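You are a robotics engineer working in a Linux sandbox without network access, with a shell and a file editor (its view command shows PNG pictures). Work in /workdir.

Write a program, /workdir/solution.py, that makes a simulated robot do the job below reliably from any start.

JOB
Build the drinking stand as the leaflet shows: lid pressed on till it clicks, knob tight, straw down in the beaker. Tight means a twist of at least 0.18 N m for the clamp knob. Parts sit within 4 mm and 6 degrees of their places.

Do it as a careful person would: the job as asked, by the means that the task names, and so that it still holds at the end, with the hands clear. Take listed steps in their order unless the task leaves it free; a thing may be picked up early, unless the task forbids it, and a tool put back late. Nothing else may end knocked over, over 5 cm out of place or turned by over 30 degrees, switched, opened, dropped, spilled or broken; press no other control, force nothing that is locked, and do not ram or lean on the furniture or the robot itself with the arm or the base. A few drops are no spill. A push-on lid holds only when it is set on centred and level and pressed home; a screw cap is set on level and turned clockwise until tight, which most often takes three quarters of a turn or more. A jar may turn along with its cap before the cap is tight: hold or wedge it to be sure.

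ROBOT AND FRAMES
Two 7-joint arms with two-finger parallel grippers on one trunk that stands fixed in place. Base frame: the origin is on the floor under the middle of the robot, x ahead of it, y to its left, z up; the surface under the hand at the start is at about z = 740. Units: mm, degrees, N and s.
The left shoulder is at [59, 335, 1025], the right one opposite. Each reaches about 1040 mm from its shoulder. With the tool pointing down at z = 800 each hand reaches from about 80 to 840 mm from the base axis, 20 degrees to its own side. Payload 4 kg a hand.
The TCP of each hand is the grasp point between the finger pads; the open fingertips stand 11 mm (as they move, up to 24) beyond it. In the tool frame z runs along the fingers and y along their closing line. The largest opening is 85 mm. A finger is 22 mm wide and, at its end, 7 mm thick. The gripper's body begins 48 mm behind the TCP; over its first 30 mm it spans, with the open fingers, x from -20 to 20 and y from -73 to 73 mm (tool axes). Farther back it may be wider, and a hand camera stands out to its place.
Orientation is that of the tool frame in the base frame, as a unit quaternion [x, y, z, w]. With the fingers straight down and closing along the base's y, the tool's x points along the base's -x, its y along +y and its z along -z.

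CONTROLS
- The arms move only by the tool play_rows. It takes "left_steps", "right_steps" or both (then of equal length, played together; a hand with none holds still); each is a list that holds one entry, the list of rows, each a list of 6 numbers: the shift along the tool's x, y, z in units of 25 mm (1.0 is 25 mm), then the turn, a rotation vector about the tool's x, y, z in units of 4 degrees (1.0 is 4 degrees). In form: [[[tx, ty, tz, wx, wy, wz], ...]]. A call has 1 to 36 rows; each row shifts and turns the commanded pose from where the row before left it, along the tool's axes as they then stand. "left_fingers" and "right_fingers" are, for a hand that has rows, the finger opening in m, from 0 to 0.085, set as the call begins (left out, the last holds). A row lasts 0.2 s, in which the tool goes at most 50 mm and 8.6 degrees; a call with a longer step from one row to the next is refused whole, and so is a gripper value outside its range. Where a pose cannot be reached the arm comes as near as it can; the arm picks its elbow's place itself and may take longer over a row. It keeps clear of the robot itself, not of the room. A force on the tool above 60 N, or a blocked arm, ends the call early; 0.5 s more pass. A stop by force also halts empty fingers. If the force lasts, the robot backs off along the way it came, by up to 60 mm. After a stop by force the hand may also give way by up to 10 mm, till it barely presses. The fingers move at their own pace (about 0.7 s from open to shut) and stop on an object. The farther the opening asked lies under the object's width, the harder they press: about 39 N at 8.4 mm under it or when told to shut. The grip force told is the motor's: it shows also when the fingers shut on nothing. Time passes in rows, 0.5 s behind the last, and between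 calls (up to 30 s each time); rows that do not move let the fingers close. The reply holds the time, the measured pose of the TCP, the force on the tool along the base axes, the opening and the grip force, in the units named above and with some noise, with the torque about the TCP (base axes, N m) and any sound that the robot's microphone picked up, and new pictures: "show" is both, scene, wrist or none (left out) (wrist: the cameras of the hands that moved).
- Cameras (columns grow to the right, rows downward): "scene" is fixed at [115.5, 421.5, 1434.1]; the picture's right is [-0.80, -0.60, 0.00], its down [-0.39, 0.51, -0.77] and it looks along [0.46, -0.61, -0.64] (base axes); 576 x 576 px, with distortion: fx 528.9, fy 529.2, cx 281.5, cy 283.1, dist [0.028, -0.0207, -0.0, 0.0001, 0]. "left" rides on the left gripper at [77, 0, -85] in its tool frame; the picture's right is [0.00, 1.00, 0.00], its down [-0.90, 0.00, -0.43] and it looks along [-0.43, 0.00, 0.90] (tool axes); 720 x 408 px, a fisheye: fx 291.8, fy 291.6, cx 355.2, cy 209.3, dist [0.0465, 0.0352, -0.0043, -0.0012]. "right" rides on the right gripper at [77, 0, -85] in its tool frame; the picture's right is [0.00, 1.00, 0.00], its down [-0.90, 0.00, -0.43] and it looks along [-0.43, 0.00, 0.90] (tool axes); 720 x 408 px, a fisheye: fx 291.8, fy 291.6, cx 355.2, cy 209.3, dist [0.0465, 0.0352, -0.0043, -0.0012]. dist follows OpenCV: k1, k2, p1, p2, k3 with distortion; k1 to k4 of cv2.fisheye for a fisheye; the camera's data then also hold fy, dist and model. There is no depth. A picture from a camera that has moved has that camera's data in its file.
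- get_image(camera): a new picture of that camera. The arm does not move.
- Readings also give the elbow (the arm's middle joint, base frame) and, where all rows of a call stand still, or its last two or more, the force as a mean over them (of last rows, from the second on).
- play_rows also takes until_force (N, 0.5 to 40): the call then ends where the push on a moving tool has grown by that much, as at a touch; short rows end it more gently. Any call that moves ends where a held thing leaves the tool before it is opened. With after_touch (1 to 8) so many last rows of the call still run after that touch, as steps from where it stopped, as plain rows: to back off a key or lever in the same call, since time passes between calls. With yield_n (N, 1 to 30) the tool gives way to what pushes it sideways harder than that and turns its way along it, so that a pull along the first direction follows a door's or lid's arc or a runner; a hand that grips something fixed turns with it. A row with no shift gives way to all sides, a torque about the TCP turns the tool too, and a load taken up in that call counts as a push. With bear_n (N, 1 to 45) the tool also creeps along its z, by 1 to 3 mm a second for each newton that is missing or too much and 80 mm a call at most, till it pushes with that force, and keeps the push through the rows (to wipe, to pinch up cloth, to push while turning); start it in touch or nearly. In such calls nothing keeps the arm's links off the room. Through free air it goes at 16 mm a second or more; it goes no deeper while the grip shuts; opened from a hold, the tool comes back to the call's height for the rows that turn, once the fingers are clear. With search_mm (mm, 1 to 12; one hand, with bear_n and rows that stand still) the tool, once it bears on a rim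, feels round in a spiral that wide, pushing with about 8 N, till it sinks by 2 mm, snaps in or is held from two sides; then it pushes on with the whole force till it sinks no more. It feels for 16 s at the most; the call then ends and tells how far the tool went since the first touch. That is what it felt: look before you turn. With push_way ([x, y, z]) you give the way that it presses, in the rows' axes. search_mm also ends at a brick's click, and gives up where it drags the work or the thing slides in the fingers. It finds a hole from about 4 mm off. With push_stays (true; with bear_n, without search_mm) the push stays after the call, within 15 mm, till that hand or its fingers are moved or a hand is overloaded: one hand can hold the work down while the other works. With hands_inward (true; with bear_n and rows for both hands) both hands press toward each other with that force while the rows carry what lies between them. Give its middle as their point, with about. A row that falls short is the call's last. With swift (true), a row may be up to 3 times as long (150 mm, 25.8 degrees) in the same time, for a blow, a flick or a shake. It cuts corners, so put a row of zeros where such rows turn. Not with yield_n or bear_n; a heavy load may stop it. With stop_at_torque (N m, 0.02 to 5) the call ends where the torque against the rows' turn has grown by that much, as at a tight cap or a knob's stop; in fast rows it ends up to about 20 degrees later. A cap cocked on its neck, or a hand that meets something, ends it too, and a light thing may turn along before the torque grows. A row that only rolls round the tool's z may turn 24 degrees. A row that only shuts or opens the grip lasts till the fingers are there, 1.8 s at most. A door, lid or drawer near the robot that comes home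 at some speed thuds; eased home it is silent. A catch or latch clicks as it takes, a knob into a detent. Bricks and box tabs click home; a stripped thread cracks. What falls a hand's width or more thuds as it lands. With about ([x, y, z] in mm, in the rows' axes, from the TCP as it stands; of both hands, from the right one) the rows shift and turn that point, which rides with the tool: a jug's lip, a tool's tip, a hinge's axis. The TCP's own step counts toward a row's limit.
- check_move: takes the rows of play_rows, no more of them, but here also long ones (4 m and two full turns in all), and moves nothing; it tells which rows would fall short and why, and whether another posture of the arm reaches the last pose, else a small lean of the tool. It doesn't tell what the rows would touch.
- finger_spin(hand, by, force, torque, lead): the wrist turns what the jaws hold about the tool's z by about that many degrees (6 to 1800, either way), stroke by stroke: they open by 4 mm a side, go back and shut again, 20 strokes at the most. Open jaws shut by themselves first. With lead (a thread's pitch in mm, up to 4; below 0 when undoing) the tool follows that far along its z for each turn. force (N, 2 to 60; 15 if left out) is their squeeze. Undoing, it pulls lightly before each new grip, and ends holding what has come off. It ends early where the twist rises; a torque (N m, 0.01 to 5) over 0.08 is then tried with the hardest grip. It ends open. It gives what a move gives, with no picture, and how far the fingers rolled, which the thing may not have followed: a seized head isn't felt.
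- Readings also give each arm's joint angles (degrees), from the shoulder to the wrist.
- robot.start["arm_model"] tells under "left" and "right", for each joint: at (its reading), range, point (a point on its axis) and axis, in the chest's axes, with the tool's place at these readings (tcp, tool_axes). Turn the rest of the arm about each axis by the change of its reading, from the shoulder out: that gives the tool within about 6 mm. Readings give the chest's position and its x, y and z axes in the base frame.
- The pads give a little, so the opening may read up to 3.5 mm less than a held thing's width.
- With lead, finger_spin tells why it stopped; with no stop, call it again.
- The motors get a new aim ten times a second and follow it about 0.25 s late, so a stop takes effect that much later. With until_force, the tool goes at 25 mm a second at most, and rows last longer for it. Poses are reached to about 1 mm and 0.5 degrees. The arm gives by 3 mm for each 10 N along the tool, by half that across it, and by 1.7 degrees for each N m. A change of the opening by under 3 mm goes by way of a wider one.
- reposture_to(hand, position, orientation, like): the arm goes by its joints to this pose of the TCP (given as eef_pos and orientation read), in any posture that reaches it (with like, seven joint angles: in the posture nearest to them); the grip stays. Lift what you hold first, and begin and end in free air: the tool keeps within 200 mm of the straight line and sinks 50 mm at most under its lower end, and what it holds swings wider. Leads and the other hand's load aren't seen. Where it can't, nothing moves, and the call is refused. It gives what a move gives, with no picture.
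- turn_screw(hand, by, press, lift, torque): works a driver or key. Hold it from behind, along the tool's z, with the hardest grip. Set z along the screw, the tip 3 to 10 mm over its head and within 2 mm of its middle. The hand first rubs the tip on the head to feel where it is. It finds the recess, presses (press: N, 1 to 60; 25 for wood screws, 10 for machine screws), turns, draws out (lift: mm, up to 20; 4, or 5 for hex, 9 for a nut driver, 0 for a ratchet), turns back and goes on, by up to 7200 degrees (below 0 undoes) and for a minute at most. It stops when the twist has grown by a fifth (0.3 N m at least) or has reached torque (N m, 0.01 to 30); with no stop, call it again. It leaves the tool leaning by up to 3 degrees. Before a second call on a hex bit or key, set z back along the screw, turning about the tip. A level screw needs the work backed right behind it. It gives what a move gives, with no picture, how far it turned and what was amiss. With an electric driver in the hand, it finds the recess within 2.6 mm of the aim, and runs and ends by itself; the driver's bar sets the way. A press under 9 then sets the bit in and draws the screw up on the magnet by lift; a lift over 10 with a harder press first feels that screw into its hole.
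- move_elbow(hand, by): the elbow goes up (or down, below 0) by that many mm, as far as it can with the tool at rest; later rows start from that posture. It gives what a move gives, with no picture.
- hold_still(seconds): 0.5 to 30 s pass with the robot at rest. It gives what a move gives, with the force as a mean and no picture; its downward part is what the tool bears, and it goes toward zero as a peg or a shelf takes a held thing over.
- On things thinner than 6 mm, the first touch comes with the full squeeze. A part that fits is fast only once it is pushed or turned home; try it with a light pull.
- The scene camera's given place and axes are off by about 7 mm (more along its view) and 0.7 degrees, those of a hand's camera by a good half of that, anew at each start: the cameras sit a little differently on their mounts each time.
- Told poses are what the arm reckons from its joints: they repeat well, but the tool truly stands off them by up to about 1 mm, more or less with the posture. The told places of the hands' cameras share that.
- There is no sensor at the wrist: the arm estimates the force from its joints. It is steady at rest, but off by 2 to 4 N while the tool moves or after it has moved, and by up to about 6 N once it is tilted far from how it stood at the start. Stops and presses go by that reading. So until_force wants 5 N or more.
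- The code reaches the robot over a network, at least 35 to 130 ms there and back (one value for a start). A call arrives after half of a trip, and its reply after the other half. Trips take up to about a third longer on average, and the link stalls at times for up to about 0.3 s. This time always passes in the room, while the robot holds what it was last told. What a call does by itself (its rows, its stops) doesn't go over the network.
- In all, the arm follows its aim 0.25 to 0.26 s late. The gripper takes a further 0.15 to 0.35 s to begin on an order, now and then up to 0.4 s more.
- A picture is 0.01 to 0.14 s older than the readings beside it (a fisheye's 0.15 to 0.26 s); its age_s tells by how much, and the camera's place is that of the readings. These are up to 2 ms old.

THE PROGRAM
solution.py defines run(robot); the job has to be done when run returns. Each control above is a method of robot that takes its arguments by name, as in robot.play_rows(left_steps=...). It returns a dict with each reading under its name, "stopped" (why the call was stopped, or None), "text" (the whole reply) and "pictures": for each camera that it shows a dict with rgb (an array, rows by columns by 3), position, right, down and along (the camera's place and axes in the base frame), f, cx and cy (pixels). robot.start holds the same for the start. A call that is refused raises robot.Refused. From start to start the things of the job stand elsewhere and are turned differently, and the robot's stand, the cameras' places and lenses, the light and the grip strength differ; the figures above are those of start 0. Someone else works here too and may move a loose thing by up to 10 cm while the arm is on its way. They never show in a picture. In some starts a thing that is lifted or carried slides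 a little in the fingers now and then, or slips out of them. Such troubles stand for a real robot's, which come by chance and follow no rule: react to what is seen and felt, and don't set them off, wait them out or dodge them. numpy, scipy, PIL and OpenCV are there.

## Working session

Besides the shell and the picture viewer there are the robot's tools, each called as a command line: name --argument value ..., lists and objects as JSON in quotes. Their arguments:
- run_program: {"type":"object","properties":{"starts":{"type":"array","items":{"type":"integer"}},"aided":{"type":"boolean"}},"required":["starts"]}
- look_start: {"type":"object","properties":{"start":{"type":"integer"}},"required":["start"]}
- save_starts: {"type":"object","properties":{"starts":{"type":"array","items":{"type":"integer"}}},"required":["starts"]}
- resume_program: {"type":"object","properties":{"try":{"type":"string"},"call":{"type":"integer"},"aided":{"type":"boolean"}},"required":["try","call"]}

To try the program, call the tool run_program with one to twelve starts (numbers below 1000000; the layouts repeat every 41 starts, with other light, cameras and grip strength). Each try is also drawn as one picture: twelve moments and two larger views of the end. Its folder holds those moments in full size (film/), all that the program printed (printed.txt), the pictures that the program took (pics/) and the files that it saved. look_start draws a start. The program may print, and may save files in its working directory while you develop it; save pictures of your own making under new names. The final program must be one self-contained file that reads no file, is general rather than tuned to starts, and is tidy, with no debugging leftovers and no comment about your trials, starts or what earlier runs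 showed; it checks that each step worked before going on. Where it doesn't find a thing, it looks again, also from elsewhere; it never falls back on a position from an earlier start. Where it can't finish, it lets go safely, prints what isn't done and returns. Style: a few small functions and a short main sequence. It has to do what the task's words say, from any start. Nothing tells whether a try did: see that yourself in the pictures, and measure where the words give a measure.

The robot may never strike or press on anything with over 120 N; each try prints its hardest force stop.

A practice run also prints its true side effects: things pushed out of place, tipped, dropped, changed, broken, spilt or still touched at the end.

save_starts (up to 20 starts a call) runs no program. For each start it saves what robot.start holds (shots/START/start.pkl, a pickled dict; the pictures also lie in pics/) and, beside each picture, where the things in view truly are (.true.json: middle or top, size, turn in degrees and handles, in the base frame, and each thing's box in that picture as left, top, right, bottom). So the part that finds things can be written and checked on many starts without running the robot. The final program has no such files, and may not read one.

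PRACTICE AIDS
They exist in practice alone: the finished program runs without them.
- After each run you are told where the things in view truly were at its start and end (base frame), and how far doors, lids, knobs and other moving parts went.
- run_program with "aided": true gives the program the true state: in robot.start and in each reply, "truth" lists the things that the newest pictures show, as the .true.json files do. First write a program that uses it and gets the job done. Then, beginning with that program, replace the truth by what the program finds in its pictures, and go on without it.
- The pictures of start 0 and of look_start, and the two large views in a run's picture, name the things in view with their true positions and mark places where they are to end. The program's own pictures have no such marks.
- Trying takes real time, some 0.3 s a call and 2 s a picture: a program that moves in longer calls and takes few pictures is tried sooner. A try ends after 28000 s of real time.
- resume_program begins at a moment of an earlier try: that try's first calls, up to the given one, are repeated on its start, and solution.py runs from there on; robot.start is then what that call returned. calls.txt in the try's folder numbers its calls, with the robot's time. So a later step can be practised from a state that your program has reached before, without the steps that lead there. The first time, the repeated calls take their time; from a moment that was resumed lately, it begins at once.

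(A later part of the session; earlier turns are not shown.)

```bash
cd /workdir; cat src/1_geo.py src/2_see.py
```

```text
"""Builds the drinking stand with two arms and their hand cameras.

Each part is a small solid model. It is found by its colour, measured by fitting its edges to the pictures,
and moved with a grasp and a path that are checked against the other things. Units: mm, degrees, N.
"""
from collections import namedtuple
from functools import partial
from itertools import combinations, product

import cv2
import numpy as np
from numpy.linalg import inv, norm
from scipy.spatial.transform import Rotation

TABLE = 740.0
AREA = np.array([[230.0, -720.0], [860.0, 520.0]])
DOWN = np.diag([-1.0, 1.0, -1.0, 1.0])
random = np.random.default_rng(0)

# Ranges of log(red / green), log(yellow / blue) and log brightness, each relative to the table top.
COLOURS = {
    'teal': [(-3, -.3), (-1.3, -.17), (-2.5, .1)], 'green': [(-1.2, -.17), (-.1, .7), (-2.8, .1)],
    'orange': [(.25, 2), (.3, 3), (-2.5, .2)], 'blue': [(-3, -.3), (-3, -.6), (-2.5, -.4)],
    'wood': [(.035, .24), (.09, .5), (-1.1, .3)], 'white': [(-.17, 0), (-.3, -.1), (-.4, 1)],
    'paper': [(-.13, 0), (-.24, -.08), (-.5, .4)], 'slate': [(-.22, 0), (-.45, -.14), (-2.5, -.35)],
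    'black': [(-.2, .14), (-.4, .2), (-4, -.6)], 'steel': [(-.12, .13), (-.25, .25), (-.8, -.17)],
    'glint': [(-.2, .02), (-.45, -.1), (-.55, 1.2)]}


class Trouble(Exception):
    """A step did not go as planned."""


# ---------------------------------------------------------------- poses and shapes

def rigid(shift, rotation):
    pose = np.tile(np.eye(4), (*np.shape(shift)[:-1], 1, 1))
    pose[..., :3, :3], pose[..., :3, 3] = rotation.as_matrix().reshape(pose[..., :3, :3].shape), shift
    return pose


def frame(x=0, y=0, z=0, yaw=0, pitch=0, roll=0):
    """A pose as a 4x4 matrix, or a stack of them where the arguments are arrays."""
    v = np.stack(np.broadcast_arrays(x, y, z, yaw, pitch, roll), -1).astype(float)
    return rigid(v[..., :3], Rotation.from_euler('ZYX', v[..., 3:].reshape(-1, 3), degrees=True))


def nudged(pose, step):
    """The pose shifted by step[:3] and turned about its origin by step[3:], both in the outer axes."""
    step = np.asarray(step, float)
    turned = rigid(step[..., :3], Rotation.from_rotvec(step[..., 3:].reshape(-1, 3), degrees=True)) @ pose
    turned[..., :3, 3] = pose[..., :3, 3] + step[..., :3]
    return turned


def gap(start, end):
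    """The step that nudges one pose into another."""
    turn = Rotation.from_matrix(end[:3, :3] @ start[:3, :3].T).as_rotvec(degrees=True)
    return np.r_[end[:3, 3] - start[:3, 3], turn]


def mapped(pose, points):
    return points @ np.swapaxes(pose[..., :3, :3], -1, -2) + pose[..., None, :3, 3]


def heading(pose):
    return np.degrees(np.arctan2(pose[..., 1, 0], pose[..., 0, 0]))


# A box (half sizes a, b) or a cone (radii a, b) on the x axis; one without a colour is a hole.
Solid = namedtuple('Solid', 'round x a b low high colour')


def box(x, a, b, low, high, colour=None):
    return Solid(False, x, a, b, low, high, colour)


def cone(x, a, b, low, high, colour=None):
    return Solid(True, x, a, b, low, high, colour)


def outside(a, b):
    return np.hypot(np.maximum(a, 0), np.maximum(b, 0)) + np.minimum(np.maximum(a, b), 0)


def distance(solids, points):
    """Signed distance from points to a shape."""
    result = np.full(points.shape[:-1], np.inf)
    for s in solids:
        x, y, z = points[..., 0] - s.x, points[..., 1], points[..., 2]
        if s.round:
            side = np.hypot(x, y) - np.interp(z, [s.low, s.high], [s.a, s.b])
        else:
            side = outside(abs(x) - s.a, abs(y) - s.b)
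        ends = np.maximum(s.low - z, z - s.high)
        result = np.minimum(result, outside(side, ends)) if s.colour else np.maximum(result, -outside(side, ends - .6))
    return result


def line(start, end, most=40):
    """Points along a line, each followed by the line's direction."""
    start, run = np.array(start, float), np.subtract(end, start)
    count = int(np.clip(norm(run) / 2.5, 2, most))
    return np.c_[start + run * (np.arange(count)[:, None] + .5) / count, np.tile(run / norm(run), (count, 1))]


def rims(s):
    """The edges of a solid."""
    if s.round:
        t = np.linspace(0, 2 * np.pi, int(np.clip(2.5 * s.b, 12, 72)), endpoint=False)
        return [np.c_[s.x + r * np.cos(t), r * np.sin(t), 0 * t + z, -np.sin(t), np.cos(t), 0 * t]
                for r, z in ((s.a, s.low), (s.b, s.high))]
    corners = [(s.x - s.a, -s.b), (s.x + s.a, -s.b), (s.x + s.a, s.b), (s.x - s.a, s.b)]
    return [line((*corners[i], z0), (*corners[j], z1)) for i in range(4)
            for j, z0, z1 in ((i - 1, s.low, s.low), (i - 1, s.high, s.high), (i, s.low, s.high))]


def flanks(s, eye):
    """The two lines where a cone's side turns away from the eye."""
    radius = s.a + (s.b - s.a) * (eye[2] - s.low) / (s.high - s.low)
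    spread = np.arccos(np.clip(radius / np.hypot(eye[0] - s.x, eye[1]), -1, 1))
    return [line((s.x + s.a * np.cos(t), s.a * np.sin(t), s.low), (s.x + s.b * np.cos(t), s.b * np.sin(t), s.high))
            for t in np.arctan2(eye[1], eye[0] - s.x) + np.array([-spread, spread])]


class Thing:
    """A part or fixture: its shape, how it is gripped, where it belongs and where it is now.

    turns: how many ways it fits, turned about its z (0: round). grips: (x, z, width) of places to hold it.
    rests: the pitches at which it can rest on the table. seat: its (x, z) on the base.
    entry: how far above the seat its way in begins. onto: what it is set on.
    """

    def __init__(self, name, solids, turns=1, rests=(0,), grips=(), seat=(0, 0), entry=0, onto=None):
        self.name, self.solids, self.turns, self.grips, self.entry, self.onto = name, solids, turns, grips, entry, onto
        self.seat = frame(seat[0], 0, seat[1])
        self.pose, self.carrier, self.doubted, self.origin, self.fell = None, None, True, None, None
        self.bulk = [s._replace(low=-140) if s.colour == 'paper' else s for s in solids]
        edges = np.vstack([e for s in solids for e in rims(s)])
        self.creases = edges[abs(abs(self.filled(edges) - .5) - .28) < .19]
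        low, high = edges[:, :3].min(0), edges[:, :3].max(0)
        self.middle, self.radius = (low + high) / 2, norm(high - low) / 2
        spread = 4 + self.radius / 30
        near = random.choice(self.creases[:, :3], 20000) + random.uniform(-1.3, 1.3, (20000, 3)) * np.minimum(spread, high - low)
        skins = [cloud[(abs(distance(solids, cloud) + 1.3) < .9) & (cloud[:, 2] > 3)][:200]
                 for cloud in (near, random.uniform(low, high, (20000, 3)))]
        self.skin = random.permutation(np.vstack(skins))
        self.halo = near[distance(solids, near) > 1.1 * spread][:200]
        self.rests = [frame(pitch=pitch) @ frame(*-self.middle) for pitch in rests]
        self.rests = [frame(z=-mapped(rest, edges[:, :3])[:, 2].min()) @ rest for rest in self.rests]

    def filled(self, edges):
        """The share of a small circle around each edge point that lies in the material."""
        u = np.cross(edges[:, 3:], [.3, .5, .81])
        u /= norm(u, axis=1)[:, None]
        t = np.arange(16)[:, None, None] * np.pi / 8 + .1
        circle = edges[:, :3] + .25 * (np.cos(t) * u + np.sin(t) * np.cross(edges[:, 3:], u))
        return (distance(self.solids, circle) < 0).mean(0)

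    def edges(self, eye):
        sides = np.vstack([np.zeros((0, 6))] + [e for s in self.solids if s.round and s.colour for e in flanks(s, eye)])
        return np.vstack([self.creases, sides[abs(self.filled(sides) - .4) < .3]])

    def colours(self, points, lying):
        """The colour of the solid nearest to each point; steel mirrors the table when upright, else the ceiling."""
        solids = [s for s in self.solids if s.colour]
        names = ['glint' if lying and s.colour == 'steel' else s.colour for s in solids]
        return np.array([list(COLOURS).index(name) for name in names])[np.argmin([distance([s], points) for s in solids], 0)]

    def lose(self, pose):
        """Notes that the thing has gone from this pose to somewhere unknown."""
        self.pose, self.carrier, self.doubted, self.fell = None, None, True, mapped(pose, self.middle)[0, :2]

    def turned_like(self, pose, like):
        """Of the poses in which the thing looks the same, the one nearest to another pose."""
        between = inv(pose) @ like
        turn = np.degrees(np.arctan2(between[1, 0] - between[0, 1], between[0, 0] + between[1, 1]))
        return pose @ frame(yaw=np.round(turn * self.turns / 360) * 360 / self.turns if self.turns else turn)

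    def apart(self, pose, other):
        """How far the thing's surface moves at most between two poses."""
        return norm(mapped(self.turned_like(pose, other), self.skin) - mapped(other, self.skin), axis=1).max()


def catalogue():
    """The fixtures, then the parts in the leaflet's order."""
    square_hole = box(0, 8.2, 8.2, 0, 16)
    return {thing.name: thing for thing in [
        Thing('leaflet', [box(0, 148, 210, 3, 6, 'paper')], rests=[-63]),
        Thing('block', [box(0, 65, 35, 0, 29.7, 'wood')], 2),
        Thing('base', [box(50.2, 84.5, 59.5, 0, 9.5, 'slate'), box(0, 14, 14, 9.5, 38, 'slate'),
                       cone(78, 32.8, 32.8, 9.5, 12, 'wood'), box(0, 9, 9, 13, 38)]),
        Thing('post', [box(0, 7.9, 7.9, 0, 161.4, 'steel'), box(0, 14, 14, 25, 30.6, 'steel'),
                       cone(0, 2.8, 2.8, 161.4, 172.4, 'steel')],
              4, [92], [(0, 126, 16), (0, 100, 16), (0, 138, 16)], (0, 13), 25, 'base'),
        Thing('ring', [box(0, 14.1, 14.1, 0, 16, 'teal'), box(30, 16, 6, 0, 16, 'teal'),
                       cone(77.8, 34.1, 34.1, 0, 16, 'teal'), cone(77.8, 29.8, 29.8, 0, 16), square_hole],
              1, [0], [(22, 9, 12), (26, 9, 12), (29, 9, 12), (33, 9, 12)], (0, 44), 142, 'post'),
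        Thing('spacer', [box(0, 12, 12, 0, 100, 'black'), box(0, 8.2, 8.2, 0, 100)],
              4, [0, 90], [(0, 81, 24), (0, 70, 24)], (0, 60), 126, 'post'),
        Thing('beaker', [cone(0, 24.8, 29.1, 0, 112, 'green'), cone(0, 22.8, 26.9, 4, 112)],
              0, [0, 88], [(0, 92, 57)], (78, 12), 48, 'base'),
        Thing('lid', [cone(0, 26.5, 26.5, 0, 7.5, 'white'), cone(0, 32.1, 32.1, 7.5, 10, 'white'),
                      cone(0, 10.7, 10.7, 10, 24.5, 'white'), cone(0, 4.2, 4.2, 0, 22), cone(0, 4.2, 6.5, 22, 24.5)],
              0, [0], [(0, 19.5, 22)], (78, 117), 8, 'beaker'),
        Thing('guide', [box(0, 14.2, 14.2, 0, 16, 'orange'), box(42, 28, 6, 1, 15, 'orange'),
                        cone(78, 10.7, 10.7, 0, 16, 'orange'), cone(78, 4.2, 4.2, 0, 13.5),
                        cone(78, 4.2, 6.8, 13.5, 16), square_hole],
              1, [0], [(33, 9, 12), (42, 9, 12)], (0, 160), 26, 'post'),
        Thing('knob', [cone(0, 12, 12, 0, 12.5, 'black'), cone(0, 16.6, 16.6, 12.5, 24.5, 'black')],
              0, [0, 90], [(0, 24, 34)], (0, 182), 6, 'post'),
        Thing('straw', [cone(0, 3.5, 3.5, 0, 186, 'steel'), cone(0, 5.4, 5.4, 186, 207, 'blue'),
                        cone(0, 5.4, 4.2, 207, 223.5, 'blue'), cone(0, 2.7, 2.7, 220, 223.5)],
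              0, [90], [(0, 208, 11)], (78, 16), 160, 'guide')]}


def fingertips(opening):
    """How far the fingertips stand beyond the TCP."""
    return np.sqrt(57.15 ** 2 - (opening / 2 - 5.2) ** 2) - 32.4


def hand_balls(opening, count=7):
    """The gripper, camera and wrist as balls (x, y, z, radius) in the tool frame."""
    y, z = opening / 2, fingertips(opening)
    rods = [((x, y + 4, z - 4, 4), (x, y + 4, z - 36, 4)) for x in (-7, 0, 7)]
    rods += [((x, y + 7.5, z - 30, 7), (x, 12.7, -62, 7)) for x in (-12, 0, 12)]
    rods += [((x, y + 25, z - 36, 9), (x, 60, -72, 10)) for x in (-8, 8)]
    rods += [((x, y + 16, z - 36, 9), (x, 36, -68, 12)) for x in (-9, 9)]
    rods += [((0, y + 12, z - 22, 9), (0, y + 22, z - 36, 9)), ((0, 0, -68, 20), (0, 45, -72, 20)),
             ((56, 0, -153, 22), (56, 30, -153, 22))]
    rods += [tuple(np.multiply(rod, [1, -1, 1, 1])) for rod in rods]
    rods += [((0, 0, -98, 38), (0, 0, -310, 50)), ((-40, 0, -102, 22), (80, 0, -100, 22))]
    return np.vstack([np.linspace(a, b, count) for a, b in rods])
# ---------------------------------------------------------------- seeing

class Picture:
    """One picture of a hand camera, with a map for each colour and a mask of what the hand leaves in view."""

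    def __init__(self, shot, hand):
        self.shot, self.hand = shot, hand
        axes = np.transpose([shot['right'], shot['down'], shot['along']])
        self.told = rigid(shot['position'], Rotation.from_matrix(axes))
        rgb = shot['rgb'].astype(np.float32) + 4
        self.tones = cv2.GaussianBlur(16 * np.sqrt(rgb), (0, 0), .6)
        self.free = self.unmasked()
        logs = np.log(cv2.GaussianBlur(rgb, (0, 0), .8))
        if hand.table_colour is None:
            u, v, free = self.pixels(mapped(inv(self.pose), random.uniform([330, -550, TABLE], [700, 400, TABLE], (3000, 3))))
            hand.table_colour = np.median(logs[v[free], u[free]], 0)
        shades = (logs - hand.table_colour) @ np.float32([[1, .5, 1 / 3], [-1, .5, 1 / 3], [0, -1, 1 / 3]])
        shades = np.ascontiguousarray(np.moveaxis(shades, -1, 0))
        self.maps = np.array([np.min([np.clip(.5 + np.minimum(s - low, high - s) / soft, 0, 1) for s, (low, high), soft
                                      in zip(shades, ranges, (.05, .06, .15))], 0) for ranges in COLOURS.values()])

    @property
    def pose(self):
        return self.told @ self.hand.mount

    def project(self, points):
        """Pixel places of points in the camera's frame."""
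        lens, across = self.shot, np.hypot(points[..., 0], points[..., 1]) + 1e-9
        angle = np.minimum(np.arctan2(across, points[..., 2]), 1.5)
        scale = angle * np.polyval([*lens['dist'][::-1], 1], angle * angle) / across
        return points[..., :2] * scale[..., None] * [lens['f'], lens['fy']] + [lens['cx'], lens['cy']]

    def pixels(self, points):
        u, v = np.moveaxis(np.clip(self.project(points) + .5, 0, np.array(self.free.shape[::-1]) - 1).astype(int), -1, 0)
        return u, v, self.free[v, u]

    def unmasked(self):
        mask = np.zeros(self.tones.shape[:2], np.uint8)
        cv2.circle(mask, (mask.shape[1] // 2, mask.shape[0] // 2), mask.shape[1] // 2 - 12, 1, -1)
        mask[:3] = mask[-25:] = 0
        balls = hand_balls(self.hand.opening, 16)
        balls = balls[balls[:, 2] > -76]
        centres = mapped(inv(self.pose) @ self.hand.pose, balls[:, :3])
        for place, size in zip(self.project(centres), (balls[:, 3] + 1) / norm(centres, axis=1) * self.shot['f']):
            cv2.circle(mask, place.astype(int).tolist(), int(size) + 1, 0, -1)
        return mask > 0

    def nearest_edges(self, places, normals, window):
        """How far along its normal the best edge lies from each place, and how sharp that edge is."""
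        steps = np.arange(-window - 1, window + 1.01, .25)
        grid = places[:, None] + steps[:, None] * normals[:, None]
        profile = sum(cv2.remap(self.tones, (grid + side * normals[:, None, ::-1] * [1, -1]).astype(np.float32),
                                None, cv2.INTER_LINEAR) for side in (-1, 0, 1))
        slope = norm(profile[:, 6:] - profile[:, :-6], axis=-1) / 4.5
        before, here, after, steps = slope[:, :-2], slope[:, 1:-1], slope[:, 2:], steps[4:-4]
        worth = ((here >= after) & (here > before)) * np.minimum(here, 15) * np.exp(-(steps / window) ** 2)
        best = np.arange(len(places)), worth.argmax(1)
        shift = (before - after)[best] / np.minimum((before - 2 * here + after)[best], -1e-6) / 8
        return steps[best[1]] + np.clip(shift, -.2, .2), here[best] * (worth[best] > 0)


def hidden(points, eye, thing, first):
    """Which points have the thing between them and the eye, from a first distance on; all in the thing's frame."""
    length = norm(eye - points, axis=1)
    sights = (eye - points) / length[:, None]
    nearest = ((thing.middle - points) * sights).sum(1)
    half = np.sqrt(np.maximum(thing.radius ** 2 - ((thing.middle - points) ** 2).sum(1) + nearest ** 2, 0))
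    start, end = np.maximum(nearest - half, first), np.minimum(nearest + half, length)
    result = start < end
    steps = start[result, None] + (end - start)[result, None] * np.linspace(0, 1, 60) ** 1.3
    result[result] = (distance(thing.solids, points[result, None] + sights[result, None] * steps[..., None]) < 0).any(1)
    return result


def covered(points, picture, others):
    """Which points in the base frame other things hide from the camera."""
    result = np.zeros(len(points), bool)
    for other in others:
        result |= hidden(mapped(inv(other.pose), points), (inv(other.pose) @ picture.pose)[:3, 3], other, 1.5)
    return result


def evidence(thing, poses, pictures, count, others=()):
    """For each pose: how much the thing's colours show on it rather than around it."""
    points = np.vstack([thing.skin[:count], thing.halo[:count]])
    colours, agree, seen = thing.colours(points, poses[..., 2, 2].mean() < .5), 0, 0
    for picture in pictures:
        u, v, free = picture.pixels(mapped(inv(picture.pose) @ poses, points))
        if others:
            free = free & ~covered(mapped(poses, points), picture, others)
        agree, seen = agree + picture.maps[colours, v, u] * free, seen + free
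    on, around = [(agree / (seen + .5))[..., part].mean(-1) / ((seen / (seen + .5))[..., part].mean(-1) + .06)
                  for part in (slice(count), slice(count, None))]
    return on - .7 * around


def overlap(thing, poses, others):
    """For each pose: the share of the thing that would lie inside other things."""
    inside = np.zeros((*poses.shape[:-2], 30), bool)
    for other in others:
        inside |= distance(other.bulk, mapped(inv(other.pose) @ poses, thing.skin[:30])) < 0
    return inside.mean(-1)


def search(thing, pictures, others, anchor, local, span, count):
    """The few different poses with the best colour evidence, within a span of shifts and turns about an anchor."""
    def place(steps):
        return anchor @ nudged(np.eye(4), steps) @ local

    def worth(steps):
        return evidence(thing, place(steps), pictures, 70) - overlap(thing, place(steps), others)
    steps = random.uniform(-1, 1, (count, 6)) * span
    steps = steps[np.argsort(-evidence(thing, place(steps), pictures, 10))[:count // 15]]
    steps = steps[np.argsort(-worth(steps))[:64]]
    stride = np.minimum(np.repeat([1, 80 / thing.radius], 3) * max(1, thing.radius / 60), np.divide(span, 15))
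    for scale in (9, 7, 5, 3, 2, 1.5):
        tries = steps[:, None] + random.normal(size=(len(steps), 12, 6)) * stride * scale * (np.arange(12) > 0)[:, None]
        tries = np.clip(tries, np.multiply(span, -1.2), np.multiply(span, 1.2))
        score = worth(tries)
        best = np.argsort(-score.max(1))[:len(steps) * 3 // 4]
        steps = tries[best, score.argmax(1)[best]]
    poses = place(steps)
    marks = mapped(poses, thing.middle + np.diag([thing.turns == 1, 0, 1]) * thing.radius).reshape(len(poses), -1)
    return [pose for i, pose in enumerate(poses) if (norm(marks[:i] - marks[i], axis=1) > thing.radius / 4).all()][:3]


def outline(thing, pose, picture, others):
    """The thing's edge points that neither it, the hand nor other things hide."""
    eye = (inv(pose) @ picture.pose)[:3, 3]
    edges = thing.edges(eye)
    edges = edges[picture.pixels(mapped(inv(picture.pose) @ pose, edges[:, :3]))[2]]
    edges = edges[~hidden(edges[:, :3], eye, thing, .8)]
    return edges[~covered(mapped(pose, edges[:, :3]), picture, others)]


def misfits(edges, pose, pivot, picture, window):
    """Edge offsets in pixels, their weights, and how they change with a nudge of the thing and of the camera."""
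    view = inv(picture.pose) @ pose
    points = mapped(view, edges[:, :3])
    places = picture.project(points)
    rates = np.stack([picture.project(points + axis / 100) - places for axis in np.eye(3)], -1) * 100
    tangents = np.einsum('nij,nj->ni', rates, edges[:, 3:] @ view[:3, :3].T)
    normals = tangents[:, ::-1] * [1, -1] / (norm(tangents, axis=1)[:, None] + 1e-9)
    offsets, sharpness = picture.nearest_edges(places, normals, window)
    pull, axes = np.einsum('ni,nij->nj', normals, rates), inv(picture.pose) @ pivot
    moments = np.radians(np.cross(points - axes[:3, 3], pull))
    slopes = np.c_[pull @ axes[:3, :3], moments @ axes[:3, :3], -pull, -np.radians(np.cross(points, pull))]
    return offsets, np.clip((sharpness - 2.5) / 10, 0, 1), slopes


Fit = namedtuple('Fit', 'pose score support seen drift')


def refine(thing, pose, pictures, others, sigma, anchor=None):
    """Fits the thing's edges to the pictures; sigma tells how far it may shift and turn about the anchor frame.

    The fit's drift is how the result would change with a nudge of the camera.
    """
    anchor = frame(*mapped(pose, thing.middle)[0]) if anchor is None else anchor
    sights = [(picture, outline(thing, pose, picture, others)) for picture in pictures]
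    sights = [(picture, edges) for picture, edges in sights if len(edges) > 10]
    if not sights:
        return Fit(pose, 0, 0, 0, None)
    local, step, prior = inv(anchor) @ pose, np.zeros(6), np.diag(np.power(sigma, -2.0))
    for window in (6, 4, 3, 2, 2):
        pivot = anchor @ frame(*step[:3])
        offsets, weights, slopes = map(np.concatenate, zip(*[
            misfits(edges, pose, pivot, picture, window) for picture, edges in sights]))
        change = np.zeros(6)
        for _ in range(6):
            left = offsets - slopes[:, :6] @ change
            trusted = slopes[:, :6] * (weights / (1 + (4 * left / window) ** 2))[:, None]
            normal = trusted.T @ slopes[:, :6] + prior
            change = np.linalg.solve(normal, trusted.T @ offsets - prior @ step)
        step += change
        pose = anchor @ nudged(np.eye(4), step) @ local
    support = (np.minimum(3 * weights, 1) * np.exp(-left ** 2)).sum() / (len(left) + 10)
    score = support + evidence(thing, pose, pictures, 200, others)
    return Fit(pose, score, support, len(left), -np.linalg.solve(normal, trusted.T @ slopes[:, 6:]))


def calibrate(hand, pictures, things, others):
    """Sets the camera's place on its mount so that each thing shows at the same spot in all the pictures."""
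    errors, drifts = [], []
    for thing in things:
        rest = [other for other in others if other is not thing]
        anchor = frame(*mapped(thing.pose, thing.middle)[0, :2], TABLE)
        fits = [refine(thing, search(thing, [picture], [], anchor, thing.rests[0], [25, 25, 0, 0, 0, 180], 2000)[0],
                       [picture], rest, [10, 10, .01, .01, .01, 10]) for picture in pictures]
        fits = [fit for fit in fits if fit.score > 1 and fit.seen > 70]
        for a, b in combinations(fits, 2):
            errors.append((mapped(a.pose, thing.middle) - mapped(b.pose, thing.middle))[0, :2] / np.sqrt(len(fits)))
            drifts.append((a.drift - b.drift)[:2] / np.sqrt(len(fits)))
    if len(errors) < 3:
        raise Trouble(f'the {hand.side} camera sees too little')
    errors, drifts, step = np.concatenate(errors), np.vstack(drifts), np.zeros(6)
    prior = np.diag(np.array([3, 3, 5, .5, .5, .5]) ** -2.0)
    for scale in (30, 10, 5, 3, 2, 1.5, 1.5):
        trusted = drifts.T / (1 + ((errors + drifts @ step) / scale) ** 2)
        step = -np.linalg.solve(trusted @ drifts + prior, trusted @ errors + prior @ gap(np.eye(4), hand.mount))
    hand.mount = hand.mount @ nudged(np.eye(4), step)
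```

```bash
cd /workdir; cat src/3_move.py src/4_bench.py
```

```text
# ---------------------------------------------------------------- moving

ELBOW_OUT = [-88, 33, -106, 95, 32, 95, 101]


def clearance(poses, balls, things):
    """For each tool pose: the least gap between the balls and the things, up to 40 mm."""
    centres = mapped(poses, balls[:, :3])
    radii = np.broadcast_to(balls[:, 3], centres.shape[:-1])
    gaps = np.full(radii.shape, 40.0)
    for thing in things:
        local = mapped(inv(thing.pose), centres)
        near = norm(local - thing.middle, axis=-1) < thing.radius + radii + 40
        gaps[near] = np.minimum(gaps[near], distance(thing.bulk, local[near]) - radii[near])
    return gaps.min(-1)


def headroom(poses, balls):
    return (mapped(poses, balls[:, :3])[..., 2] - balls[:, 3]).min(-1) - TABLE


def tool_poses(places):
    """Tool poses from rows of x, y, z, yaw, pitch, roll; with no turn the fingers point down."""
    return frame(*np.moveaxis(np.asarray(places), -1, 0)) @ DOWN


def between(places, step, turn):
    """Places along the lines through the given ones, at most a step and a turn apart."""
    counts = [int(max(norm((b - a)[:3]) / step, norm((b - a)[3:]) / turn)) + 1 for a, b in zip(places, places[1:])]
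    return np.vstack([np.linspace(a, b, count + 1)[1:] for a, b, count in zip(places, places[1:], counts)])


class Hand:
    """One arm with its gripper and camera.

    held: the thing in the fingers. hold: that thing's pose in the tool frame. gape: the last opening asked for.
    way_out: where to go in a straight line first, while the fingers are among the things.
    """

    def __init__(self, robot, side):
        self.robot, self.side, self.sign = robot, side, 1 if side == 'left' else -1
        self.shoulder = np.add(robot.start['chest position'], [60, 333 * self.sign, 0])
        self.park = tool_poses([350, 470 * self.sign, 1100, 60 * self.sign, 0, 0])
        self.mount, self.table_colour = np.eye(4), None
        self.held, self.hold, self.gape, self.way_out = None, None, 85, None
        self.read(robot.start)

    def read(self, reply):
        self.pose = rigid(reply[f'{self.side}_eef_pos'], Rotation.from_quat(reply[f'{self.side}_orientation']))
        self.opening, self.force = reply[f'{self.side}_opening'], np.array(reply[f'{self.side}_wrist_force'])
        self.roll = reply[f'{self.side}_joint angles'][6] * self.sign
        self.text, self.stopped = reply.get('text', ''), reply.get('stopped')
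        if self.held and self.opening < self.held.grips[0][2] - 6:
            lost, self.held = self.held, None
            lost.lose(self.pose @ self.hold)
            raise Trouble(f'the {lost.name} slipped out')

    def call(self, control, **arguments):
        try:
            return getattr(self.robot, control)(**arguments)
        except self.robot.Refused as refusal:
            raise Trouble(f'{control} was refused: {refusal}')

    def look(self):
        self.read(self.call('hold_still', seconds=.6))
        return Picture(self.call('get_image', camera=self.side)['pictures'][self.side], self)

    def posture(self, poses):
        """The wrist's place from the shoulder, the forearm's angle to that line, and the yaw in the middle of the range."""
        wrist = poses[..., :3, 3] - 309.5 * poses[..., :3, 2] - self.shoulder
        length = np.clip(norm(wrist, axis=-1), 110, 735)
        forearm = np.degrees(np.arccos((length ** 2 - 78225) / (628.8 * length)))
        return wrist, forearm, np.degrees(np.arctan2(wrist[..., 1], wrist[..., 0])) + (180 - .55 * forearm) * self.sign

    def twist(self, poses):
        return (heading(poses @ DOWN) - self.posture(poses)[2] + 180) % 360 - 180

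    def place_of(self, pose):
        lean = Rotation.from_matrix((pose @ DOWN)[:3, :3]).as_euler('ZYX', degrees=True)[1:]
        return np.r_[pose[:3, 3], self.posture(pose)[2] + self.twist(pose), lean]

    def reach(self, poses):
        """Roughly how many mm each pose lies within the arm's reach, on its own side of the other arm."""
        wrist, forearm, _ = self.posture(poses)
        length = norm(wrist, axis=-1)
        bend = np.degrees(np.arccos(np.clip((wrist * poses[..., :3, 2]).sum(-1) / length, -1, 1))) - .8 * forearm
        return np.min([724 - length, length - 280, 4 * (108 - bend), 3 * (160 - abs(self.twist(poses))),
                       wrist[..., 0] - 110, poses[..., 1, 3] * self.sign + 300], 0)

    def rows(self, poses):
        return [(gap(np.eye(4), inv(a) @ b) / [25, 25, 25, 4, 4, 4]).tolist() for a, b in zip([self.pose, *poses], poses)]

    def can_pass(self, places):
        rows = self.rows(tool_poses(between([self.place_of(self.pose), *places], 200, 40)))
        try:
            return 'fall short' not in self.call('check_move', **{f'{self.side}_steps': [rows]})['text']
        except Trouble:
            return True

    def play(self, poses, opening=None, **options):
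        """Goes through the poses; with until_force it returns whether it touched."""
        rows = self.rows(poses)
        if opening is not None:
            options[f'{self.side}_fingers'], self.gape = opening / 1000, opening or self.gape
        for first in range(0, len(rows), 36):
            self.read(self.call('play_rows', **{f'{self.side}_steps': [rows[first:first + 36]]}, **options))
            if 'out of reach' in self.text or self.stopped and 'until_force' not in options:
                raise Trouble(f'the {self.side} arm stopped short')
            if self.stopped:
                return True
        return False

    def shift(self, pose, step=12, **options):
        """A straight move."""
        steps = between([np.zeros(6), gap(self.pose, pose)], step, 4)
        return self.play(nudged(self.pose, steps), **options)

    def grip(self, opening):
        self.play([self.pose] * 4, opening)

    def spin(self, by, torque):
        """Screws with the fingers, rolls them back to where they began, and returns whether that torque was reached."""
        roll = self.roll
        self.read(self.call('finger_spin', hand=self.side, by=by, force=15, torque=torque, lead=1.0))
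        reached, back = 'torque' in (self.stopped or ''), roll - self.roll
        self.play(self.pose @ frame(yaw=np.linspace(0, back, int(abs(back) / 8) + 2)[1:]))
        return reached

    def withdraw(self):
        """Takes the way out, with the fingers open unless they hold a thing."""
        way_out, self.way_out = self.way_out, None
        if way_out is not None:
            if not self.held:
                self.grip(max(self.gape, self.opening))
            self.shift(way_out)

    def balls(self, opening):
        balls = hand_balls(opening)
        if self.held:
            points = mapped(self.hold, np.vstack([self.held.skin[:80], self.held.creases[::8, :3]]))
            balls = np.vstack([balls, np.c_[points, np.full(len(points), 2)]])
        return balls

    def routes(self, goal):
        """Ways to the goal, each as a few places, the short ones first."""
        ends = np.array([self.place_of(self.pose), self.place_of(goal)])
        ends = np.array([ends[0], ends.mean(0), ends[1]])
        inward = (self.shoulder - ends[:, :3]) * [1, 1, 0] / 600
        ways = [ends[1:]]
        for wild in np.linspace(0, 1, 150):
            rise = np.maximum(random.uniform(760, 1150) - ends[:, 2], random.uniform(0, 60, 3))[:, None]
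            vias = ends + random.normal(size=(3, 6)) * [[25], [70], [25]] * [1, 1, .3, .3, .2, 0] * wild
            vias[:, :3] += rise * ([0, 0, 1] + inward * wild * random.uniform(0, .8))
            ways.append([*vias, ends[2]])
        return sorted(([ends[0], *way] for way in ways), key=lambda way: len(between(way, 15, 3.5)))

    def travel(self, goal, things, opening=None):
        """Goes to the goal by a short way that keeps clear of the things."""
        balls, options = self.balls(max(self.opening, opening or 0)), []
        for way in self.routes(goal):
            poses = tool_poses(np.vstack([way[0], between(way, 15, 3.5)]))
            if options and len(poses) > min(cost for cost, _ in options):
                break
            ramp = np.minimum(np.arange(len(poses)), np.arange(len(poses))[::-1])
            reach = self.reach(poses)
            if reach.min() < min(0, reach[0] - 5, reach[-1] - 5):
                continue
            gaps = np.minimum(clearance(poses, balls, things), headroom(poses, balls))
            if (gaps > np.minimum(12, min(gaps[0], gaps[-1]) - 3 + 2 * ramp)).all():
                options.append((len(poses) + np.maximum(35 - gaps, 0).sum() / 6, way))
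        for _, way in sorted(options, key=lambda option: option[0])[:4]:
            if self.can_pass(way[1:]):
                return self.play(tool_poses(between(way, 30, 7)), opening)
        raise Trouble(f'no free way for the {self.side} arm')

    def go_home(self, things):
        """Rises into free air and goes from there to the parking place, in the posture with the elbow out."""
        if norm(gap(self.pose, self.park)) < 10:
            return
        if self.pose[2, 3] < 1050:
            place = self.place_of(self.pose)
            high = np.r_[.75 * place[:2] + .25 * self.park[:2, 3], 1080, place[3], .7 * place[4:]]
            try:
                self.travel(tool_poses(high), things)
            except Trouble:
                self.shift(frame(z=1060 - self.pose[2, 3]) @ self.pose)
        try:
            self.read(self.call('reposture_to', hand=self.side, position=self.park[:3, 3].tolist(), like=ELBOW_OUT,
                                orientation=Rotation.from_matrix(self.park[:3, :3]).as_quat().tolist()))
        except Trouble:
            self.travel(self.park, things)
# ---------------------------------------------------------------- knowing where things are

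FOUND = .85
FLAT, TIPPED = [6, 6, .01, .01, .01, 6], [6, 6, 3, 5, 5, 6]
HOLES = {'post': frame(-30, 0, 5), 'straw': frame(35, 0, 4)}
HIGH_VIEWS = [(480, 360, 1070, 15), (470, 130, 1070, 95), (620, 280, 1060, 185)]


def level(pose):
    """Whether a thing in this pose stands flat on the table."""
    return pose[2, 2] > .9999 and abs(pose[2, 3] - TABLE) < .5


def merit(fit):
    return fit.score + .08 * level(fit.pose)


class Bench:
    """The hands and what is known of the things."""

    def __init__(self, robot):
        self.hands, self.things = [Hand(robot, 'left'), Hand(robot, 'right')], catalogue()
        self.base, self.block = self.things['base'], self.things['block']

    def others(self, *skip):
        return [thing for thing in self.things.values() if thing.pose is not None and thing not in skip]

    def travel(self, hand, goal, opening=None):
        for other in self.hands:
            if other is not hand:
                other.go_home(self.others())
        hand.travel(goal, self.others(hand.held), opening)

    def note(self, thing, pose):
        """Notes a thing's new pose, and with it those of the things on it."""
        if thing.pose is not None:
            pose = thing.turned_like(pose, thing.pose)
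        for rider in self.others():
            if rider.carrier is thing:
                rider.pose = pose @ inv(thing.pose) @ rider.pose
        thing.pose = pose

    def resting(self, thing, pose, pictures):
        """The fit of a thing that rests on the table, about where the pose says."""
        return refine(thing, pose, pictures, self.others(thing), FLAT if level(pose) else TIPPED)

    def near(self, thing, pictures, centre, span, rests):
        """The best fit of the thing in one of its rests, within a span of shifts and turns about a centre."""
        others = [other for other in self.others(thing) if other.carrier is not thing]
        count = int(np.clip(150 * span[0], 2000, 24000))
        fits = [self.resting(thing, pose @ frame(yaw=turn), pictures) for rest in rests
                for pose in search(thing, pictures, others, centre, rest, span, count)
                for turn in ((0, 30, 60) if thing.turns == 4 and level(pose) else (0,))]
        return max(fits, key=merit)

    def anywhere(self, thing, pictures, rests):
        """The best fit all over the table and, for a thing that fell, on and against other things as well."""
        if thing.name == 'leaflet':
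            return self.near(thing, pictures, frame(850, 0, TABLE), [200, 400, 0, 0, 0, 30], rests)
        fit = self.near(thing, pictures, frame(*AREA.mean(0), TABLE), [*(AREA[1] - AREA[0]) / 2, 0, 0, 0, 180], rests)
        if thing.fell is not None:
            centre = frame(*thing.fell, TABLE + 6)
            fit = max(fit, self.near(thing, pictures, centre, [160, 160, 8, 18, 18, 180], rests), key=merit)
        return fit

    def standing(self, thing, pose, pictures):
        """The fit of a thing that stands in or on another, about where the pose says."""
        others = self.others(thing)
        if thing.name == 'straw':
            leaning = search(thing, pictures, [], pose, np.eye(4), [0, 0, 0, 4, 4, 0], 1500)[0]
            return refine(thing, leaning, pictures, others, [.1, .1, .01, 1, 1, 1], frame(*pose[:3, 3]))
        droop = 2 if thing.turns == 1 else .01
        fit = refine(thing, pose, pictures, others, [.4, .4, .01, .01, droop, 1], pose)
        return fit._replace(pose=frame(*fit.pose[:2, 3], pose[2, 3], heading(fit.pose)))

    def find(self, thing, pictures):
        """Looks for a thing on the stand, in the block, where it last was and all over the table."""
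        homes = [(self.base, self.base.pose @ thing.seat)] if thing.onto and self.may_follow(thing) else []
        if thing.name in HOLES:
            homes += [(self.block, self.block.pose @ frame(yaw=turn) @ HOLES[thing.name]) for turn in (0, 180)]
        options = [(carrier, self.standing(thing, pose, pictures)) for carrier, pose in homes]
        if thing.pose is not None and thing.carrier is None:
            options.append((None, self.resting(thing, thing.pose, pictures)))
        if not any(fit.score > FOUND + .2 * (carrier is None) for carrier, fit in options):
            options.append((None, self.anywhere(thing, pictures, thing.rests)))
        carrier, fit = max(options, key=lambda option: option[1].score)
        thing.doubted = merit(fit) < FOUND + .1 * (carrier is None)
        if not thing.doubted:
            thing.carrier = carrier
            self.note(thing, fit.pose)

    def may_follow(self, thing):
        """Whether all the parts before this one are on the stand."""
        parts = [part for part in self.things.values() if part.onto]
        return all(part.carrier is self.base for part in parts[:parts.index(thing)])

    def tour(self, hand, variety):
        """Pictures from high over the hand's side of the table."""
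        pictures = []
        for x, y, z, yaw in HIGH_VIEWS + variety * random.uniform([-40, -60, -10, -5], [60, 120, 0, 25], (3, 4)):
            pose = tool_poses([x, y * hand.sign, z, yaw * hand.sign, 0, 0])
            if hand.reach(pose) > 0:
                self.travel(hand, pose, 85)
                pictures.append(hand.look())
        return pictures

    def low_views(self, hand, thing):
        """Pictures of a thing from near by, from three sides."""
        pictures, balls = [], hand_balls(85)
        for yaw in (190, 105, 20):
            poses = frame(*mapped(thing.pose, thing.middle)[0, :2], np.arange(830, 1080, 30), yaw * hand.sign) @ DOWN
            poses = poses[(clearance(poses, balls, self.others()) > 35) & (hand.reach(poses) > 0)]
            if len(poses):
                self.travel(hand, poses[0], 85)
                pictures.append(hand.look())
        return pictures

    def first_survey(self, attempt):
        """Finds the things and, with their help, how the cameras sit."""
        tours = {hand: self.tour(hand, attempt > 0) for hand in self.hands}
        marks = [self.things[name] for name in ('block', 'base', 'ring', 'beaker', 'lid', 'guide')]
        for mark in marks:
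            mark.pose = self.anywhere(mark, sum(tours.values(), []), mark.rests[:1]).pose
        for hand in self.hands:
            calibrate(hand, tours[hand], marks, marks)
        self.find_all(sum(tours.values(), []))
        self.survey(*self.things.values())
        for hand in self.hands[::-1]:
            known = [mark for mark in marks if not mark.doubted]
            nearest = min(marks[1:], key=lambda mark: norm(mark.pose[:2, 3] - [450, 200 * hand.sign]))
            calibrate(hand, tours[hand] + self.low_views(hand, nearest), known, self.others())
        return True

    def find_all(self, pictures):
        for thing in self.things.values():
            if thing.carrier is not self.base:
                self.find(thing, pictures)

    def survey(self, *needed):
        """Looks over the table, each time from other places, until the needed things are found."""
        for _ in range(2):
            if any(thing.doubted for thing in needed):
                self.find_all([picture for hand in self.hands for picture in self.tour(hand, True)])
        return not any(thing.doubted for thing in needed)

    def track(self, thing, picture, wanted):
        """Measures a loose thing anew, looking around where it is not at its place."""
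        fit = self.resting(thing, thing.pose, [picture])
        if not wanted and (fit.seen < 100 or fit.score > FOUND):
            return
        centre = frame(*mapped(thing.pose, thing.middle)[0, :2], TABLE)
        for span, margin in (([15, 15, 0, 0, 0, 15], .06), ([130, 130, 0, 0, 0, 180], .3)):
            if fit.score < FOUND + .4 - margin:
                other = self.near(thing, [picture], centre, span, [inv(centre) @ thing.pose])
                fit = other if other.score > max(fit.score, FOUND) + margin else fit
        sure = fit.score > FOUND or wanted and fit.support > .55
        if sure:
            self.note(thing, fit.pose)
        thing.doubted = not sure and (wanted or thing.doubted)

    def inspect(self, hand, picture):
        """Measures how the held thing sits in the fingers, where it may have slid."""
        thing, pose = hand.held, hand.pose @ hand.hold
        pads = hand.pose @ frame(z=fingertips(hand.opening) - 8)
        fit = refine(thing, pose, [picture], [], [1, 2, .02, .3, .03, 1.5], frame(*pads[:3, 3], heading(pads)))
        starts = [*frame(z=-np.arange(0, thing.radius * .6, 4)) @ pose,
                  *search(thing, [picture], [], pads, inv(pads) @ pose, [12, 0, 16, 0, 22, 0], 4000)]
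        slides = [refine(thing, start, [picture], [], [3, .5, 3, .3, 4, .5], pads) for start in starts]
        thing.pose = max([fit._replace(score=fit.score + .07), *slides],
                         key=lambda option: option.score - thing.apart(option.pose, pose) / 300).pose
        hand.hold = inv(hand.pose) @ thing.pose

    def observe(self, hand, *wanted):
        """Takes a picture and brings up to date the held thing, the wanted ones and any that were moved."""
        picture = hand.look()
        if hand.held:
            self.inspect(hand, picture)
        for thing in self.others(hand.held, self.things['leaflet']):
            if thing.carrier is None:
                self.track(thing, picture, thing in wanted)
            elif thing in wanted:
                fit = self.standing(thing, thing.pose, [picture])
                if fit.support > .35:
                    self.note(thing, fit.pose)
                thing.doubted = fit.support <= .35 and thing.carrier is self.block
        return picture
```

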